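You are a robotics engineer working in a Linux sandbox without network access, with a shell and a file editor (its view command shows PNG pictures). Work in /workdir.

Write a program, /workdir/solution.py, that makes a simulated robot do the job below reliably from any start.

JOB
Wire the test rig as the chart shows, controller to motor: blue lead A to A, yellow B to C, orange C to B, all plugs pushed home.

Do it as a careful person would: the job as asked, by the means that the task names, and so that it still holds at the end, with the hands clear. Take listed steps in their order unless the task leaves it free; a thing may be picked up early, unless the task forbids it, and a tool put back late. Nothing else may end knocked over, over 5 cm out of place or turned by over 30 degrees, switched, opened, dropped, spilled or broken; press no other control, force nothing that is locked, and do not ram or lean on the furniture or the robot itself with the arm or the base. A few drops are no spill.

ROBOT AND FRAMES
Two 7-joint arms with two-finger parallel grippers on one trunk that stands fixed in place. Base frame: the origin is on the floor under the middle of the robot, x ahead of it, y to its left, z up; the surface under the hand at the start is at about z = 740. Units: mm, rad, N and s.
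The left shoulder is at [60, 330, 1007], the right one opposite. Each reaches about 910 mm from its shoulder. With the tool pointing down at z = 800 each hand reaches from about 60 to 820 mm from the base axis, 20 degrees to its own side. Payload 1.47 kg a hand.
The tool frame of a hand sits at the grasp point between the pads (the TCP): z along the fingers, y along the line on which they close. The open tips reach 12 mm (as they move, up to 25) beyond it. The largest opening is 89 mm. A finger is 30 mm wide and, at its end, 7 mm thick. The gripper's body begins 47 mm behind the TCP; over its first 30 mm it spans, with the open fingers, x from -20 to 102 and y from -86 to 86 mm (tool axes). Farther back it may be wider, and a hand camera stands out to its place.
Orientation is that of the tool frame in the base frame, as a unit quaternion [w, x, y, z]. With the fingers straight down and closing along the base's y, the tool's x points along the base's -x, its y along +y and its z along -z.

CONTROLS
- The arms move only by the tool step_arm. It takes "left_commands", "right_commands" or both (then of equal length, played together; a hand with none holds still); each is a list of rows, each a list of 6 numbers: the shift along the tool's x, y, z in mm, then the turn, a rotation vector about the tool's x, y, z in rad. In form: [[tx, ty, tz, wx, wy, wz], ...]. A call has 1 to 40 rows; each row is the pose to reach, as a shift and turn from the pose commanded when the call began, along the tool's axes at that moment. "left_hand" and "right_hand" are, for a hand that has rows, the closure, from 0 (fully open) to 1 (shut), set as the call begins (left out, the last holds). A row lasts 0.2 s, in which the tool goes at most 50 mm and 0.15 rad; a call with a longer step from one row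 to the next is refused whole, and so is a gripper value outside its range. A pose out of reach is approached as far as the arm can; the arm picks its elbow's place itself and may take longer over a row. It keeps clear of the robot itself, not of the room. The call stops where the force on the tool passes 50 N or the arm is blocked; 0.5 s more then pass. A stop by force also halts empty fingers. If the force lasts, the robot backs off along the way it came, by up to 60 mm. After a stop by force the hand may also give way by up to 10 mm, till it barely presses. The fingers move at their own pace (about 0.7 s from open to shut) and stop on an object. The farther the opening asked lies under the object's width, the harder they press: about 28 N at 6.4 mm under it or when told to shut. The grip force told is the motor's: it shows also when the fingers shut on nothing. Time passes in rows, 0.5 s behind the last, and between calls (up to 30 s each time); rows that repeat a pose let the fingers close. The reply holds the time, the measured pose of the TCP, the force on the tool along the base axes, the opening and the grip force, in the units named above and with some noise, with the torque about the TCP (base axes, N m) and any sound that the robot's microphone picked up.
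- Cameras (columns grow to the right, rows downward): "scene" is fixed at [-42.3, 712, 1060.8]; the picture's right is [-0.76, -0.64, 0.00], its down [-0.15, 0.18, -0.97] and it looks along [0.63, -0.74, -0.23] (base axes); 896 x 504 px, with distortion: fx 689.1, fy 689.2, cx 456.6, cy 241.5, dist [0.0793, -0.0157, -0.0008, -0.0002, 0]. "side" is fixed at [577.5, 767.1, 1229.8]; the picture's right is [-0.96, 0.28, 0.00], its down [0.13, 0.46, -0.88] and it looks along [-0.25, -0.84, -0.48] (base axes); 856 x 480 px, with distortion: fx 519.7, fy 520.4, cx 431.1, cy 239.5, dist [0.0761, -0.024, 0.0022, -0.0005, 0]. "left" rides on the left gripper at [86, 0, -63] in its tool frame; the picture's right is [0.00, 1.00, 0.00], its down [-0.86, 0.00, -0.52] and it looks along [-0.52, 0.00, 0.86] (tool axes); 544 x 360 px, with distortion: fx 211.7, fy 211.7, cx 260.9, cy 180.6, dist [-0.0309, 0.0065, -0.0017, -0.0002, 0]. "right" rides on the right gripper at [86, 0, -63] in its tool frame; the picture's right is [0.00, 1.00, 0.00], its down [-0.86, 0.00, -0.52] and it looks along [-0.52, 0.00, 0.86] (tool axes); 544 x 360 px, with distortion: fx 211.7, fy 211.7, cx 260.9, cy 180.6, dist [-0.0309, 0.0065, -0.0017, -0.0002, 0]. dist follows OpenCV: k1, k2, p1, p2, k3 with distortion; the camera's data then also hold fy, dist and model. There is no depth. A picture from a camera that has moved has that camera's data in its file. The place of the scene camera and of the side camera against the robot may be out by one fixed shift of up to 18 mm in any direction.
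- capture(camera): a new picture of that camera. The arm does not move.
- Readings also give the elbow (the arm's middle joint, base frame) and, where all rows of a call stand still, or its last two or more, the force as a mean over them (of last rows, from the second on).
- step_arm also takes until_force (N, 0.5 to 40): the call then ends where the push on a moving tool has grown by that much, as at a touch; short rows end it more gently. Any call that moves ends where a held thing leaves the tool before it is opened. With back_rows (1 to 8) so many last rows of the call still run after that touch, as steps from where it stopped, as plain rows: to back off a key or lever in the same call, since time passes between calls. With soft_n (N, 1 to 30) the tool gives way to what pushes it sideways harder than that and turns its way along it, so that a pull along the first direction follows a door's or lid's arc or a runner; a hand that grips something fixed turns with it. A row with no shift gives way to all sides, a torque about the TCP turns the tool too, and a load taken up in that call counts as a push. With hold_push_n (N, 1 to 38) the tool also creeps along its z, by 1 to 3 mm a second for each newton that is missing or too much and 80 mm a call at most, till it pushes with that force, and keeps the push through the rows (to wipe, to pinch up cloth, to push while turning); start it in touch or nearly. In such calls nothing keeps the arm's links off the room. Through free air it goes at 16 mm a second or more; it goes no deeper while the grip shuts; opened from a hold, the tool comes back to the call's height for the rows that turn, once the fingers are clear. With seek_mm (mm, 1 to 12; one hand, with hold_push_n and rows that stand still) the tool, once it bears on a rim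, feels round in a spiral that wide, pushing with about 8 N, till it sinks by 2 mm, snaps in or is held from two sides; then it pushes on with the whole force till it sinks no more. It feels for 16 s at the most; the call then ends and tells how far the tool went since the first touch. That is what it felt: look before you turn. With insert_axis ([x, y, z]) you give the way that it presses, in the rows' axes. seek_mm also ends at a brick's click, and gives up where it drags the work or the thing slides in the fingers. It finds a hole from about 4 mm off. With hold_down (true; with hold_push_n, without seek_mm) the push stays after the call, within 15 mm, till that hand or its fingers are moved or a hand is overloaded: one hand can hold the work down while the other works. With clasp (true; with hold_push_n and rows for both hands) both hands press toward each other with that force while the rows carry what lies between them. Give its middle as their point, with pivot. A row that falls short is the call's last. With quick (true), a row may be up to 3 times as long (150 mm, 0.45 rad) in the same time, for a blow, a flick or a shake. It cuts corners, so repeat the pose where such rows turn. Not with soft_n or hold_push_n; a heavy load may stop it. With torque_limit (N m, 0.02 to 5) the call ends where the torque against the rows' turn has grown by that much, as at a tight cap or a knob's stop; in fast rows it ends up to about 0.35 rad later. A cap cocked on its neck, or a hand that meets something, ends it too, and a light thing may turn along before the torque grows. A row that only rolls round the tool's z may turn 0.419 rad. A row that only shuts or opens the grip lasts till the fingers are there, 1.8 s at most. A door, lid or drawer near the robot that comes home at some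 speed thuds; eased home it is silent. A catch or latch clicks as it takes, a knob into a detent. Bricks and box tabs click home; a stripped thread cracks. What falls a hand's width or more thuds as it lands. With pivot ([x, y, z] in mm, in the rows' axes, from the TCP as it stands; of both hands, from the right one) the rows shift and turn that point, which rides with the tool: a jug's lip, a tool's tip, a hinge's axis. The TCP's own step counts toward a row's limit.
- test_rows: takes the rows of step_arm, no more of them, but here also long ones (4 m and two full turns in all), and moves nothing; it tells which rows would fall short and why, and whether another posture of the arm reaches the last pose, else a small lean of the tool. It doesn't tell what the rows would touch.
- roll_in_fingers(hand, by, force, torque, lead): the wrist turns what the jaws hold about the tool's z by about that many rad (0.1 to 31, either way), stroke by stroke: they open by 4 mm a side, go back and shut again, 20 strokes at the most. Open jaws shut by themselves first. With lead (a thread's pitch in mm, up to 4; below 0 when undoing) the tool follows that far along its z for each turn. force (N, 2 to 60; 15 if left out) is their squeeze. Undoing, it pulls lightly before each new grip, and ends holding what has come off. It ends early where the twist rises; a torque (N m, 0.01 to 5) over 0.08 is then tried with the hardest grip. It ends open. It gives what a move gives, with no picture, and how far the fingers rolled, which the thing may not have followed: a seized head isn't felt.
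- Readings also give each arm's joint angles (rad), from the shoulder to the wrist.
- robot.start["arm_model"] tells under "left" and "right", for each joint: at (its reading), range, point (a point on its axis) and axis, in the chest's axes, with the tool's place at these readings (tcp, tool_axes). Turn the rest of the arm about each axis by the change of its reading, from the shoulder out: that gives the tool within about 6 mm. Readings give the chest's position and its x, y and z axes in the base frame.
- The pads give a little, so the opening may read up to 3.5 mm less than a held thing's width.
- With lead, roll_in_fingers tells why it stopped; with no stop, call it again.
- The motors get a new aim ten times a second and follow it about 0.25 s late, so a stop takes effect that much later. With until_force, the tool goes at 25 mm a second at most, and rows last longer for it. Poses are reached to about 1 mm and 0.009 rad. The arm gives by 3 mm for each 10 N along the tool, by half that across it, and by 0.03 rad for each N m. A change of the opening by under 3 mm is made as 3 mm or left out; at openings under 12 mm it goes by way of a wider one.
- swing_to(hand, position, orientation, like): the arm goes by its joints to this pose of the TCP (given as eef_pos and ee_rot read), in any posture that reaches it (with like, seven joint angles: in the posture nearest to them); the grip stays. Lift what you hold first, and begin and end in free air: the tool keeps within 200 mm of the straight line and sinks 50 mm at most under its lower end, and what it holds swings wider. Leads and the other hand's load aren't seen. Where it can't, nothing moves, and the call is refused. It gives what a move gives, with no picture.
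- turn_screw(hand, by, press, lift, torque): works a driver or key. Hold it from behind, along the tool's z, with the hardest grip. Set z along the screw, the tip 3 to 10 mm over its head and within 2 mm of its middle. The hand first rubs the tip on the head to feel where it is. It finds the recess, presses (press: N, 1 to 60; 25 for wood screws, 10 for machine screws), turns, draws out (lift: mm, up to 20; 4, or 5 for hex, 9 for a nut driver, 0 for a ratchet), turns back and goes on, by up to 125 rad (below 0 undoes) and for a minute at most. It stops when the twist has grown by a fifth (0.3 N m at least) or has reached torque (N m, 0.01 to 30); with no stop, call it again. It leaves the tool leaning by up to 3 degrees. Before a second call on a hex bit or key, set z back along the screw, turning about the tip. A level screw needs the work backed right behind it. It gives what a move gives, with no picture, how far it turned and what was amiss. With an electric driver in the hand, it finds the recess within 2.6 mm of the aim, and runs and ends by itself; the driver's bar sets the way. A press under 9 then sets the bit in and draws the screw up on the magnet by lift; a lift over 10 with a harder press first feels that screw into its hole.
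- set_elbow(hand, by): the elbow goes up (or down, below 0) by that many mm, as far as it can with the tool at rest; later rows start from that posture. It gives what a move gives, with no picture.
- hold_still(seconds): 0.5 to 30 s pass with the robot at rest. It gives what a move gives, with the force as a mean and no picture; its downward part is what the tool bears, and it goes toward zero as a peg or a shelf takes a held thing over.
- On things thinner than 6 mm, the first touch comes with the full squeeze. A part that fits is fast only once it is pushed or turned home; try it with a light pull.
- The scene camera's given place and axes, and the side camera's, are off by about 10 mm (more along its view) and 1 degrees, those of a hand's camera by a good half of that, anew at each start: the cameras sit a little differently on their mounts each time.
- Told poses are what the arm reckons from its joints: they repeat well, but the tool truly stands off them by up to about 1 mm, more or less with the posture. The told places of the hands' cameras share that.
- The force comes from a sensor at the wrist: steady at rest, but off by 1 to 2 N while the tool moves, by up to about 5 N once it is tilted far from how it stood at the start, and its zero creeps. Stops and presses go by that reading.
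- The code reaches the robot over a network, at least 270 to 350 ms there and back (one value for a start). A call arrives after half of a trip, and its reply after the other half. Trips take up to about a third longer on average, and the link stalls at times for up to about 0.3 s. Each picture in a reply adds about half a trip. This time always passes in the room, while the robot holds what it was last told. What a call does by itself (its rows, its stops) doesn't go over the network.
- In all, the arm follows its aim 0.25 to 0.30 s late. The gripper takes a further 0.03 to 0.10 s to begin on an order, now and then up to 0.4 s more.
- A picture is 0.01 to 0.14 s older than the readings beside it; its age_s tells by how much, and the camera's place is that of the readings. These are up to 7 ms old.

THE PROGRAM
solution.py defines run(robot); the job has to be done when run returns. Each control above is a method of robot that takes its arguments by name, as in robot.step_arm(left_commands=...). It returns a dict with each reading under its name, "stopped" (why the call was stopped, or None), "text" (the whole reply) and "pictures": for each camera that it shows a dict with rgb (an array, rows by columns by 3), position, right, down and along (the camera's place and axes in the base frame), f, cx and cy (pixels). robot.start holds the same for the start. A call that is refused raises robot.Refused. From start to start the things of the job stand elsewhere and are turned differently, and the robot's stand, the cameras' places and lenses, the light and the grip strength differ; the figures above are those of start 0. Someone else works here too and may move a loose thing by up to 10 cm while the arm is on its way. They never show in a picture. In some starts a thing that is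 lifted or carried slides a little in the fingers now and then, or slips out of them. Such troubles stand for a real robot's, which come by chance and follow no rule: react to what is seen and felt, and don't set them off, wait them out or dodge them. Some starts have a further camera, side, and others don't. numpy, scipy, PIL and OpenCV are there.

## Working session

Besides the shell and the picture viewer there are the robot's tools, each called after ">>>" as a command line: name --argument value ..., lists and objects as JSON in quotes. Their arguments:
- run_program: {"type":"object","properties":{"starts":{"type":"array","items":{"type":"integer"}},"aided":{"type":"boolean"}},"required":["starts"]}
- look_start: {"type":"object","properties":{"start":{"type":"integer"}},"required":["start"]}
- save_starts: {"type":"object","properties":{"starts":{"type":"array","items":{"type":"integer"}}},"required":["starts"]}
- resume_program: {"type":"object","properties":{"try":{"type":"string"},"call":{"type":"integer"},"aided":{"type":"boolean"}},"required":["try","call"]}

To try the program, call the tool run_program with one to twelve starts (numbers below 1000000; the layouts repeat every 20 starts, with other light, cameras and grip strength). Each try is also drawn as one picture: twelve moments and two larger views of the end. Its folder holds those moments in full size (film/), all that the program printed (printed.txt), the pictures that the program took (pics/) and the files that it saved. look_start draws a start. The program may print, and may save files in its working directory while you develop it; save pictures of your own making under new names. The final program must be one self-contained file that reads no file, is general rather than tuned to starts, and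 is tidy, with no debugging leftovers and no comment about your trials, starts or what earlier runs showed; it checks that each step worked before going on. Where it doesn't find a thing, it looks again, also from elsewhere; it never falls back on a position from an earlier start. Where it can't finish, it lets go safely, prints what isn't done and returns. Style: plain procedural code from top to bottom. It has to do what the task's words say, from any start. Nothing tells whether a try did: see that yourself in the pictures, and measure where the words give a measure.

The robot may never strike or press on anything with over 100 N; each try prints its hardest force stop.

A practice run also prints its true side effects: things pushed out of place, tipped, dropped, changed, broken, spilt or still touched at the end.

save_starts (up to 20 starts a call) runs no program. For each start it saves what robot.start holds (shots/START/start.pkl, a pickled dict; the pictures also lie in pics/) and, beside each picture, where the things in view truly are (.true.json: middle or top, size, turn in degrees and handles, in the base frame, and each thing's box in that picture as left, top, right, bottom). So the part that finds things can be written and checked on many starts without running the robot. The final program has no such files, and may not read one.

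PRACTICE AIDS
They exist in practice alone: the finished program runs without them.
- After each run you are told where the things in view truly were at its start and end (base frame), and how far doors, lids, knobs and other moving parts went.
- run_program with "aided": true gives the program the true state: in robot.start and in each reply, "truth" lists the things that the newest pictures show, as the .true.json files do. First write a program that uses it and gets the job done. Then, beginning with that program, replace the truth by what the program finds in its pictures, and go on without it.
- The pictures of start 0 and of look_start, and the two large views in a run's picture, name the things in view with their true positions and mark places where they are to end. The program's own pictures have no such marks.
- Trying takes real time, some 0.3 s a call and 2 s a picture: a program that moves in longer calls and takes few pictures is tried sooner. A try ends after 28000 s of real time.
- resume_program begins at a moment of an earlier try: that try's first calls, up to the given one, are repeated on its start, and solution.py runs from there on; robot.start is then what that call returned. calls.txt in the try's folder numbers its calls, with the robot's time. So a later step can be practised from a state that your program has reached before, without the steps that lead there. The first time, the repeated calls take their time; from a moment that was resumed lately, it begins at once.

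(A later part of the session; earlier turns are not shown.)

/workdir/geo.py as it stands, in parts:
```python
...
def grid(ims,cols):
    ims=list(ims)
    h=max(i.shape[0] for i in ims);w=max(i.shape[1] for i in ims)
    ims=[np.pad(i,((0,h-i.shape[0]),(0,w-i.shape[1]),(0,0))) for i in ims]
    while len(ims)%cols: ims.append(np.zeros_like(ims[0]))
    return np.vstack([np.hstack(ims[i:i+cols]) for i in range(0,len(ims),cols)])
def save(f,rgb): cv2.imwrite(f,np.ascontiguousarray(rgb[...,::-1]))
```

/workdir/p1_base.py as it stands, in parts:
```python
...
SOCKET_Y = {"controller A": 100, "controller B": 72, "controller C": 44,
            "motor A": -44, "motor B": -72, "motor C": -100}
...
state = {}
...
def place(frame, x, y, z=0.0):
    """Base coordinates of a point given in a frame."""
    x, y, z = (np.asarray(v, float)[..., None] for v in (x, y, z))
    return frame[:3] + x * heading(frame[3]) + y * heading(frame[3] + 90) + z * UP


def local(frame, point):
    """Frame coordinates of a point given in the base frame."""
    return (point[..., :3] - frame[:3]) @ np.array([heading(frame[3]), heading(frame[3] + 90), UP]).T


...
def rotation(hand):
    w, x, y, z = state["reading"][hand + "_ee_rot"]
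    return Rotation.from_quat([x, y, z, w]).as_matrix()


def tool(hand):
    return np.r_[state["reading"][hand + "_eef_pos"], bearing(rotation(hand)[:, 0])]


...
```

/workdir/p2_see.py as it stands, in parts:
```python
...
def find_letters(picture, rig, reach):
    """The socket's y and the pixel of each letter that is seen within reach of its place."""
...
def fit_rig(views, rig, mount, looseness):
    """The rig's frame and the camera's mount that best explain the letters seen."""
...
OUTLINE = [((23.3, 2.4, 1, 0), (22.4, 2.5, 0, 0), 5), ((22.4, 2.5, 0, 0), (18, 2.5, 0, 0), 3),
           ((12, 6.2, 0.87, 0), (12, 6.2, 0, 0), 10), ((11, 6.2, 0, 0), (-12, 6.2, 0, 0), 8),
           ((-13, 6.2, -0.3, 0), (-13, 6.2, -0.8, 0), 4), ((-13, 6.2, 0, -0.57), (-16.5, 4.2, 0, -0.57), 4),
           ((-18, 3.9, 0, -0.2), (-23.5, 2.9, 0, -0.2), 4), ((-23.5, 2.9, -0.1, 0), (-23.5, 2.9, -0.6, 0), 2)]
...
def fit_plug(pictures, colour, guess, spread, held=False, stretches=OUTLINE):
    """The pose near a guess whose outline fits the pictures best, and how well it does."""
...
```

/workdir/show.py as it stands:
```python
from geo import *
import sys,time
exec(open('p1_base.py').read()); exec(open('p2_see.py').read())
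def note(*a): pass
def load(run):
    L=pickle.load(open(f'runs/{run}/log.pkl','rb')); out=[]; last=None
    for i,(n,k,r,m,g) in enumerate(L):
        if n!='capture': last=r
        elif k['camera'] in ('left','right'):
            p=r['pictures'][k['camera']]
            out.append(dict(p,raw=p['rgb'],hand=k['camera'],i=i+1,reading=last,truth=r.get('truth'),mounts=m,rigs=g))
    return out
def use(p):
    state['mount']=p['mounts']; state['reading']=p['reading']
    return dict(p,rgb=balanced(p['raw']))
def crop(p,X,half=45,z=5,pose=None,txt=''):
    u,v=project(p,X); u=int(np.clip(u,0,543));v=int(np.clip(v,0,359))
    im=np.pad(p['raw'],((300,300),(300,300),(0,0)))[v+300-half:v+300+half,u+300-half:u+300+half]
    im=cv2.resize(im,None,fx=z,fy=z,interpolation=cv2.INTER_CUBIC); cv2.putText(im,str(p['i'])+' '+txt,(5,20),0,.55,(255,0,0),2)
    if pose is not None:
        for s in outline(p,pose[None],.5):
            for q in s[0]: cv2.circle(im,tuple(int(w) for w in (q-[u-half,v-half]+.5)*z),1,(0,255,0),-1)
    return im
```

```bash
cd /workdir; grep -v '^\.$' runs/008_start0/printed.txt | grep -v -E "free|stopped in row" | cut -c1-150 | head -120
```

```text
   0.0 search 0.91 [462.93   0.98 784.    -4.  ]
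  12.5 search 0.94 [470.77  -1.57 776.    -4.  ]
  34.2 cal right [6, 6, 6, 6, 5, 5] [470.96  -1.28 776.    -3.55] [ 1.03 -2.44 -0.17 -0.66 -0.39  0.37] 0.14
  42.4 search 0.84 [476.89  -2.65 784.    -3.55]
  64.2 cal left [6, 6, 6, 6, 4, 5] [468.98  -0.42 776.02  -3.49] [-3.6   2.37  7.1  -0.13  0.41  0.4 ] 0.11
  67.7 == blue controller A left
  76.0 table blue at [ 40.41 222.89 -22.71] yaw 3.89 pitch 0.56 match 0.79 | TRUE off [ 1.13  0.39 -0.31] 0.6 0
  82.0 touch [-7.18 -0.55 18.59]
  95.1 hand left [  6.13  -0.99 -20.94] pitch -0.21 match 0.72 gap 12.0 | TRUE [  8.85  -0.61 -19.9 ] 0
 100.6 reach 1.18
 102.0 hand left [  7.13  -0.87 -19.82] pitch 1.21 match 0.72 gap 12.0 | TRUE [  8.85  -0.61 -19.9 ] 0
 106.4 probe [ 1.09 -0.25  0.4 ]
 122.8 SEEK [ 5.31  0.3  -0.13]
 122.8    push d 5.31 z -0.13 F [-0.5  0.2 -0.3] M [-0.   -0.02  0.02] yaw/pitch/roll [-1.  -5.6 -0.2] 
 124.3    push d 5.41 z 0.04 F [-6.4  0.2 -0.3] M [-0.02  0.04  0.02] yaw/pitch/roll [-0.1 -2.  -0.2] 
 125.8    push d 5.5 z 0.06 F [-13.2   0.2   3.2] M [-0.01  0.01  0.02] yaw/pitch/roll [ 0.  -1.7  0.1] 
 127.3    push d 5.61 z -0.03 F [-15.8   0.5   4.5] M [0.   0.04 0.03] yaw/pitch/roll [ 0.1 -1.7  0.2] 
 128.8    push d 6.07 z 0.01 F [-17.6  -0.5   3.4] M [-0.01  0.06  0.02] yaw/pitch/roll [ 0.2 -1.3  0.3] 
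   [55 step_arm t=130.4] ['heard: snap']
 130.4    push d 9.74 z -0.16 F [-15.7  -0.    0.8] M [0.01 0.02 0.03] yaw/pitch/roll [ 0.5 -1.9 -0.1] SNAP
 131.9    push d 9.73 z -0.02 F [ 3.  -3.7 -8.9] M [0.02 0.03 0.01] yaw/pitch/roll [ 0.8 -1.1  0.6] SNAP
 138.3 rig 4 [0.93 0.68 0.  ] -0.23 0.06
 138.3 seat controller A [-0.32 -0.29 -0.19] match 0.81
 142.8 == blue motor A left
 151.3 table blue at [-64.24 209.16 -22.93] yaw 39.8 pitch 5.17 match 0.82 | TRUE off [ 1.42 -0.95 -0.28] 0.89 0
 157.2 touch [-6.91 -0.82 18.62]
 162.6 DROPPED
 166.2 == blue motor A left
 174.3 table blue at [-45.27 206.44 -23.31] yaw 33.27 pitch 5.95 match 0.82 | TRUE off [ 0.83 -0.46  0.09] 0.41 0
 180.2 touch [-7.31 -1.02 18.89]
 194.4 hand left [  6.25  -0.65 -21.  ] pitch -0.41 match 0.77 gap 12.5 | TRUE [  9.04  -0.29 -18.9 ] 0
 199.8 reach 1.74
 201.2 hand left [  7.76  -0.51 -19.25] pitch 1.69 match 0.75 gap 12.5 | TRUE [  9.04  -0.29 -18.9 ] 0
 205.0 probe [-0.42  0.03  0.62]
   [95 step_arm t=222.6] ['the left tool went since the first touch: [3.6, 0.9, -0.1]']
 222.6 SEEK [ 5.8   0.3  -0.26]
 222.6    push d 5.8 z -0.26 F [-13.1   3.4   0.4] M [-0.05  0.04  0.01] yaw/pitch/roll [-0.4 -3.1  2.7] 
   [96 step_arm t=224.1] ['heard: snap']
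 224.1    push d 8.31 z -0.1 F [-12.5   1.   -2. ] M [-0.04  0.03 -0.01] yaw/pitch/roll [-0.2 -1.8  1. ] SNAP
 225.6    push d 8.4 z -0.06 F [-0.3 -3.  -6.7] M [-0.08  0.01 -0.02] yaw/pitch/roll [ 0.4 -1.4  0.6] SNAP
 231.9 seat motor A [-1.12  0.   -0.16] match 0.81
 237.5 == yellow controller B left
 245.5 table yellow at [ 32.21 311.84 -23.28] yaw 4.59 pitch 0.3 match 0.83 | TRUE off [1.17 0.85 0.25] 0.08 0
 251.5 touch [-6.14  0.47 19.15]
 265.2 hand left [  6.08  -0.84 -20.3 ] pitch -3.13 match 0.61 gap 12.0 | TRUE [  7.81   0.12 -19.5 ] 0
 270.8 reach 0.95
 272.1 hand left [  6.91  -0.83 -19.12] pitch -1.7 match 0.6 gap 12.0 | TRUE [  7.81   0.12 -19.5 ] 0
 276.4 probe [ 1.01  0.04 -0.22]
   [124 step_arm t=294.0] ['the left tool went since the first touch: [3.1, 0.4, 0.1]']
 294.0 SEEK [ 5.18  0.08 -0.61]
 294.0    push d 5.18 z -0.61 F [-5.8  3.6 -5.2] M [-0.02  0.05  0.  ] yaw/pitch/roll [0.1 0.4 2.5] 
 295.5    push d 5.42 z -0.4 F [-13.7   3.4  -1.3] M [-0.01  0.02  0.02] yaw/pitch/roll [0.1 1.3 0.4] 
 297.1    push d 5.58 z -0.39 F [-16.5   2.2  -0.3] M [-0.01  0.    0.  ] yaw/pitch/roll [-0.4  1.5 -0.2] 
   [127 step_arm t=298.6] ['heard: snap']
 298.6    push d 8.25 z -0.44 F [-15.2   1.5  -1. ] M [-0.03  0.01  0.  ] yaw/pitch/roll [-0.   1.4  0.2] SNAP
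 300.1    push d 8.24 z -0.32 F [ -0.9  -1.6 -12.9] M [-0.02  0.04 -0.03] yaw/pitch/roll [0.2 2.  0.5] SNAP
 306.8 seat controller B [-0.22  0.05  0.44] match 0.58
 311.3 == yellow motor C left
 321.1 table yellow at [-91.06 206.9  -22.08] yaw 56.28 pitch -1.5 match 0.8 | TRUE off [ 1.41 -0.72 -1.11] -0.58 0
 327.1 touch [-6.81 -0.34 17.79]
 342.8 hand left [  8.49  -0.66 -20.84] pitch -1.26 match 0.76 gap 12.7 | TRUE [ 10.76  -0.57 -18.6 ] 0
 348.2 reach 1.55
 349.6 hand left [  9.91  -0.55 -19.22] pitch 0.9 match 0.75 gap 12.7 | TRUE [ 10.76  -0.57 -18.6 ] 0
 354.1 probe [2.98 0.19 0.  ]
 354.1    push d 2.98 z 0.0 F [ 2.3 -0.8 -0.8] M [-0.   -0.02  0.  ] yaw/pitch/roll [ 0.  -1.   0.1] 
 355.6    push d 3.07 z -0.07 F [-4.7  3.3  3.7] M [-0.01 -0.06  0.01] yaw/pitch/roll [ 0.1 -0.8  0. ] 
 357.1    push d 3.98 z 0.02 F [-6.5  2.5  2.8] M [ 0.02 -0.02  0.03] yaw/pitch/roll [ 0.  -0.5 -0.2] 
 358.7    push d 4.82 z -0.14 F [-9.4  2.8  2.8] M [ 0.01 -0.03  0.03] yaw/pitch/roll [-0.3 -0.9 -0.1] 
 360.2    push d 5.46 z -0.14 F [-11.5   1.8   2.8] M [ 0.01 -0.03  0.01] yaw/pitch/roll [ 0.4 -0.6  0. ] 
 361.7    push d 8.35 z -0.01 F [-9.6  1.5  0.6] M [ 0.01 -0.02  0.02] yaw/pitch/roll [ 0.1 -0.  -0.2] 
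   [160 step_arm t=363.2] ['heard: snap']
 363.2    push d 9.29 z -0.07 F [-9.5  0.   0. ] M [ 0.02 -0.    0.01] yaw/pitch/roll [ 0.1 -0.5  0. ] SNAP
 364.7    push d 9.37 z -0.01 F [-1.  -4.2 -3.7] M [ 0.01 -0.01  0.  ] yaw/pitch/roll [ 0.8  0.3 -0.1] SNAP
 370.9 seat motor C [1.96 0.06 0.5 ] match 0.5
 383.1 == orange motor B right
 391.4 table orange at [  54.39 -320.93  -22.66] yaw 12.27 pitch 2.02 match 0.81 | TRUE off [-0.58  1.89 -0.35] 0.34 0
 397.4 touch [-6.62  0.08 18.85]
 407.8 rig 4 [ 1.75 -0.9  -0.11] -0.2 0.09
 411.4 hand right [  6.97  -1.27 -20.78] pitch -1.4 match 0.67 gap 12.0 | TRUE [  6.39   0.35 -20.3 ] 0
 417.0 reach 0.95
 418.3 hand right [  7.79  -1.27 -20.  ] pitch -0.65 match 0.66 gap 12.0 | TRUE [  6.39   0.35 -20.3 ] 0
 423.2 probe [ 3.21 -0.01 -0.5 ]
 423.2    push d 3.21 z -0.5 F [ 1.7  0.2 -1.2] M [ 0.02 -0.02 -0.01] yaw/pitch/roll [-0.2  0.5 -0.2] 
 424.7    push d 3.18 z -0.45 F [-3.5 -1.8  1.8] M [-0.02 -0.02  0.01] yaw/pitch/roll [-0.2  0.7  0.3] 
 426.3    push d 4.17 z -0.42 F [-8.  -1.7  2.4] M [ 0.01 -0.05  0.  ] yaw/pitch/roll [ 0.4  0.2 -0.1] 
 428.0    push d 4.56 z -0.59 F [-9.5 -0.4  0.9] M [-0.01 -0.04  0.02] yaw/pitch/roll [ 0.3  1.4 -0.2] 
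 429.6    push d 5.22 z -0.57 F [-11.4  -0.4   2.3] M [-0.02  0.01  0.02] yaw/pitch/roll [-0.1  1.   0.1] 
 431.1    push d 6.47 z -0.51 F [-12.3  -1.    2.2] M [-0.01 -0.    0.01] yaw/pitch/roll [0.3 1.1 0.1] 
   [197 step_arm t=432.6] ['heard: snap']
 432.6    push d 8.35 z -0.27 F [-12.2   0.    0.4] M [-0.07  0.01  0.  ] yaw/pitch/roll [0.3 1.  0.1] SNAP
 434.2    push d 8.51 z -0.02 F [ 0.5  4.  -6.8] M [-0.09  0.01 -0.02] yaw/pitch/roll [0.3 1.8 0.4] SNAP
 440.4 seat motor B [0.04 0.02 0.37] match 0.67
 444.9 == orange controller C right
 454.2 table orange at [ -90.68 -205.48  -27.79] yaw -55.3 pitch 0.11 match 0.83 | TRUE off [-2.38  0.07 -2.02] 0.02 0
 460.4 touch [-7.66  0.21 17.38]
 475.4 hand right [  6.42  -1.35 -19.86] pitch -3.34 match 0.57 gap 12.7 | TRUE [  5.63  -0.34 -20.3 ] 0
 481.0 reach 0.93
 482.3 hand right [  7.24  -1.46 -18.98] pitch -2.44 match 0.56 gap 12.7 | TRUE [  5.63  -0.34 -20.3 ] 0
 487.1 probe [ 2.88 -0.18  0.01]
 487.1    push d 2.88 z 0.01 F [ 1.9  0.4 -0.8] M [-0.03  0.    0.01] yaw/pitch/roll [0.3 2.5 0. ] 
 488.7    push d 2.87 z -0.0 F [-3.4 -2.1  2. ] M [ 0.01 -0.01  0.01] yaw/pitch/roll [-0.2  2.3  0.3] 
 490.3    push d 3.53 z -0.05 F [-6.7 -2.4  3.2] M [-0.03 -0.04  0.01] yaw/pitch/roll [0.4 2.4 0.2] 
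 491.8    push d 4.38 z -0.07 F [-9.1 -2.9  3.2] M [-0.02  0.    0.02] yaw/pitch/roll [0.5 2.2 0.3] 
 493.3    push d 4.92 z -0.12 F [-10.7  -0.7   2.4] M [-0.07 -0.01  0.01] yaw/pitch/roll [0.4 2.6 0.3] 
 494.8    push d 5.52 z -0.02 F [-12.9  -1.4   2.1] M [-0.04 -0.02  0.01] yaw/pitch/roll [0.3 2.4 0.7] 
   [230 step_arm t=496.3] ['heard: snap']
 496.3    push d 8.94 z 0.06 F [-10.6  -0.7   0.8] M [-0.03 -0.04  0.02] yaw/pitch/roll [0.2 2.8 0.6] SNAP
 497.8    push d 8.94 z 0.18 F [-0.4  4.4 -4.1] M [-0.03  0.   -0.03] yaw/pitch/roll [0.5 3.3 0.8] SNAP
 504.2 seat controller C [ 0.64 -0.12  0.26] match 0.7
 509.6 RESULT {'controller A': np.True_, 'motor A': np.True_, 'controller B': np.True_, 'motor C': np.True_, 'motor B': np.True_, 'controller C': np.T
calls 237 min right elbow y -347.0 max left elbow y 350.9
```

View /workdir/runs/008_start0/film.png

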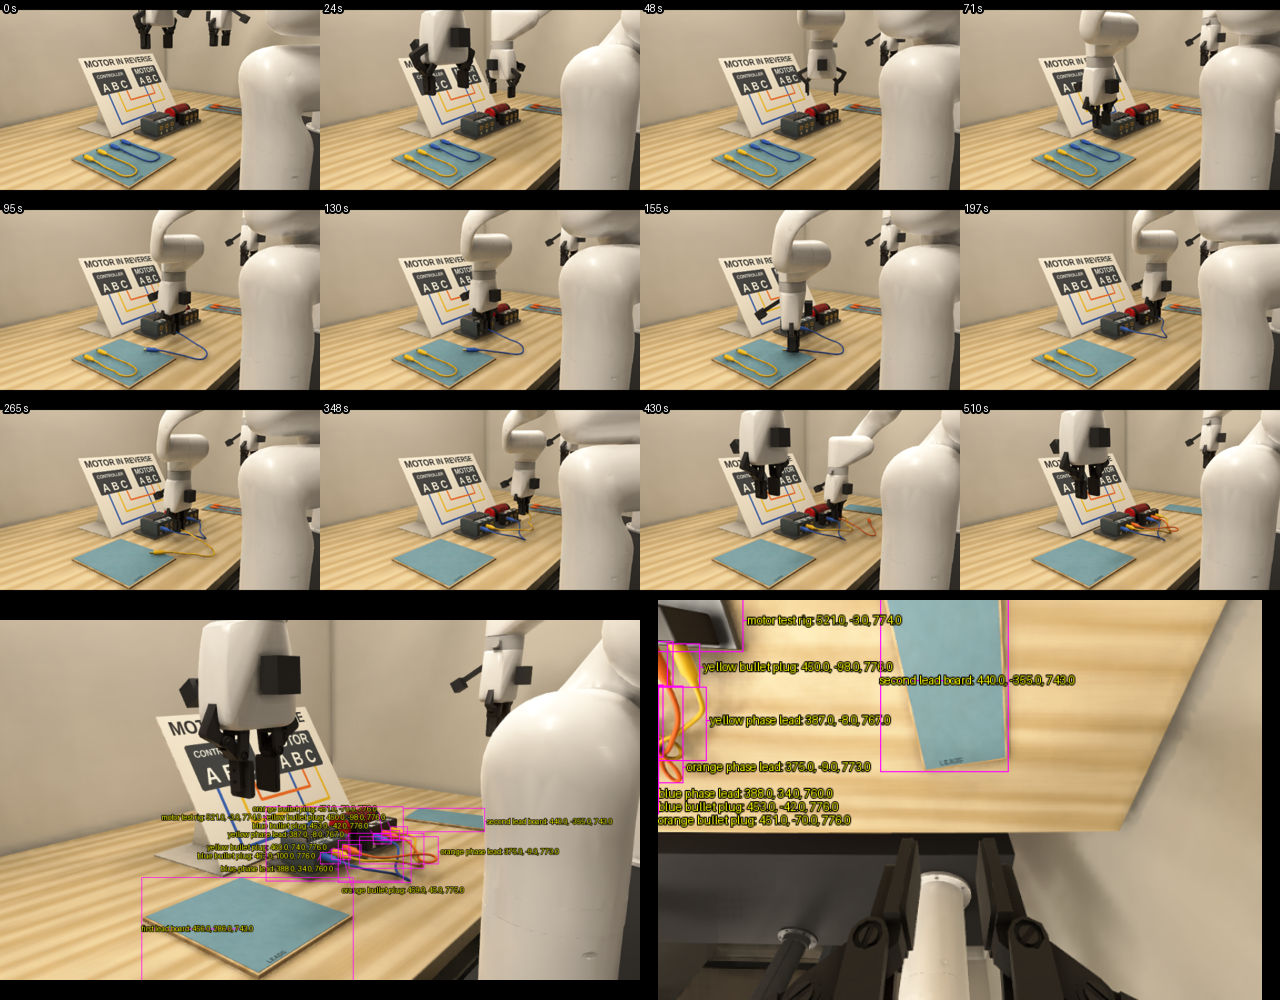

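```bash
cd /workdir; cat > t11.py <<'E'
from show import *
np.set_printoptions(precision=1,suppress=True,linewidth=200)
def seats(run):
    for p in load(run):
        state['mount']=p['mounts']; state['reading']=p['reading']
        if p['rigs'] is None or rotation(p['hand'])[2,0]<0.25: continue
        T=local(p['rigs'],tool(p['hand']))
        y=min(SOCKET_Y.values(),key=lambda v:abs(v-T[1])); colour={100:'blue',72:'yellow',-72:'orange',-44:'blue',-100:'yellow',44:'orange'}[y]
        p=use(p); L=find_letters(p,p['rigs'],14)
        if len(L)<3: continue
        rig=fit_rig([(p,L)],p['rigs'],p['mounts'][p['hand']],1e-4)[0]
        yield p,rig,y,colour
if __name__=='__main__':
  ims=[]
  for run in sys.argv[1:]:
    for p,rig,y,colour in seats(run):
        out=[]
        for held in (False,True):
          for st in (OUTLINE[2:],OUTLINE[3:]):
            q,m=fit_plug([p],colour,np.r_[place(rig,-15,y),rig[3]],[3,1,0.4,2,2],held,st)
            out.append('%.1f(%.2f)'%(local(rig,q)[0],m))
        print(run,p['i'],colour,out)
        ims.append(crop(p,place(rig,-18,y),45,3,np.r_[place(rig,-14,y),rig[3],0],colour))
  save('v/a.png',grid(ims,4))
E
python t11.py 008_start0 008_start2
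```

```text
008_start0 60 blue ['-14.3(0.82)', '-14.1(0.82)', '-14.9(0.68)', '-14.9(0.80)']
008_start0 101 blue ['-15.1(0.81)', '-14.8(0.82)', '-15.4(0.64)', '-15.4(0.81)']
008_start0 132 yellow ['-14.2(0.58)', '-16.4(0.75)', '-17.1(0.36)', '-16.2(0.52)']
008_start0 165 yellow ['-12.0(0.50)', '-15.3(0.78)', '-15.3(0.43)', '-15.7(0.59)']
008_start0 202 orange ['-14.0(0.67)', '-16.1(0.77)', '-17.1(0.48)', '-14.9(0.66)']
008_start0 235 orange ['-13.4(0.70)', '-15.1(0.81)', '-12.8(0.45)', '-14.6(0.71)']
008_start2 56 blue ['-14.7(0.83)', '-14.5(0.85)', '-14.9(0.70)', '-14.7(0.84)']
008_start2 88 blue ['-14.2(0.76)', '-13.5(0.81)', '-14.3(0.72)', '-14.0(0.84)']
008_start2 122 yellow ['-13.1(0.67)', '-14.8(0.77)', '-12.2(0.41)', '-14.5(0.60)']
008_start2 155 yellow ['-13.2(0.73)', '-14.9(0.82)', '-13.9(0.51)', '-14.5(0.67)']
008_start2 191 orange ['-13.2(0.62)', '-15.2(0.78)', '-14.2(0.57)', '-14.5(0.73)']
008_start2 222 orange ['-13.7(0.62)', '-15.8(0.79)', '-13.7(0.56)', '-15.3(0.69)']
```

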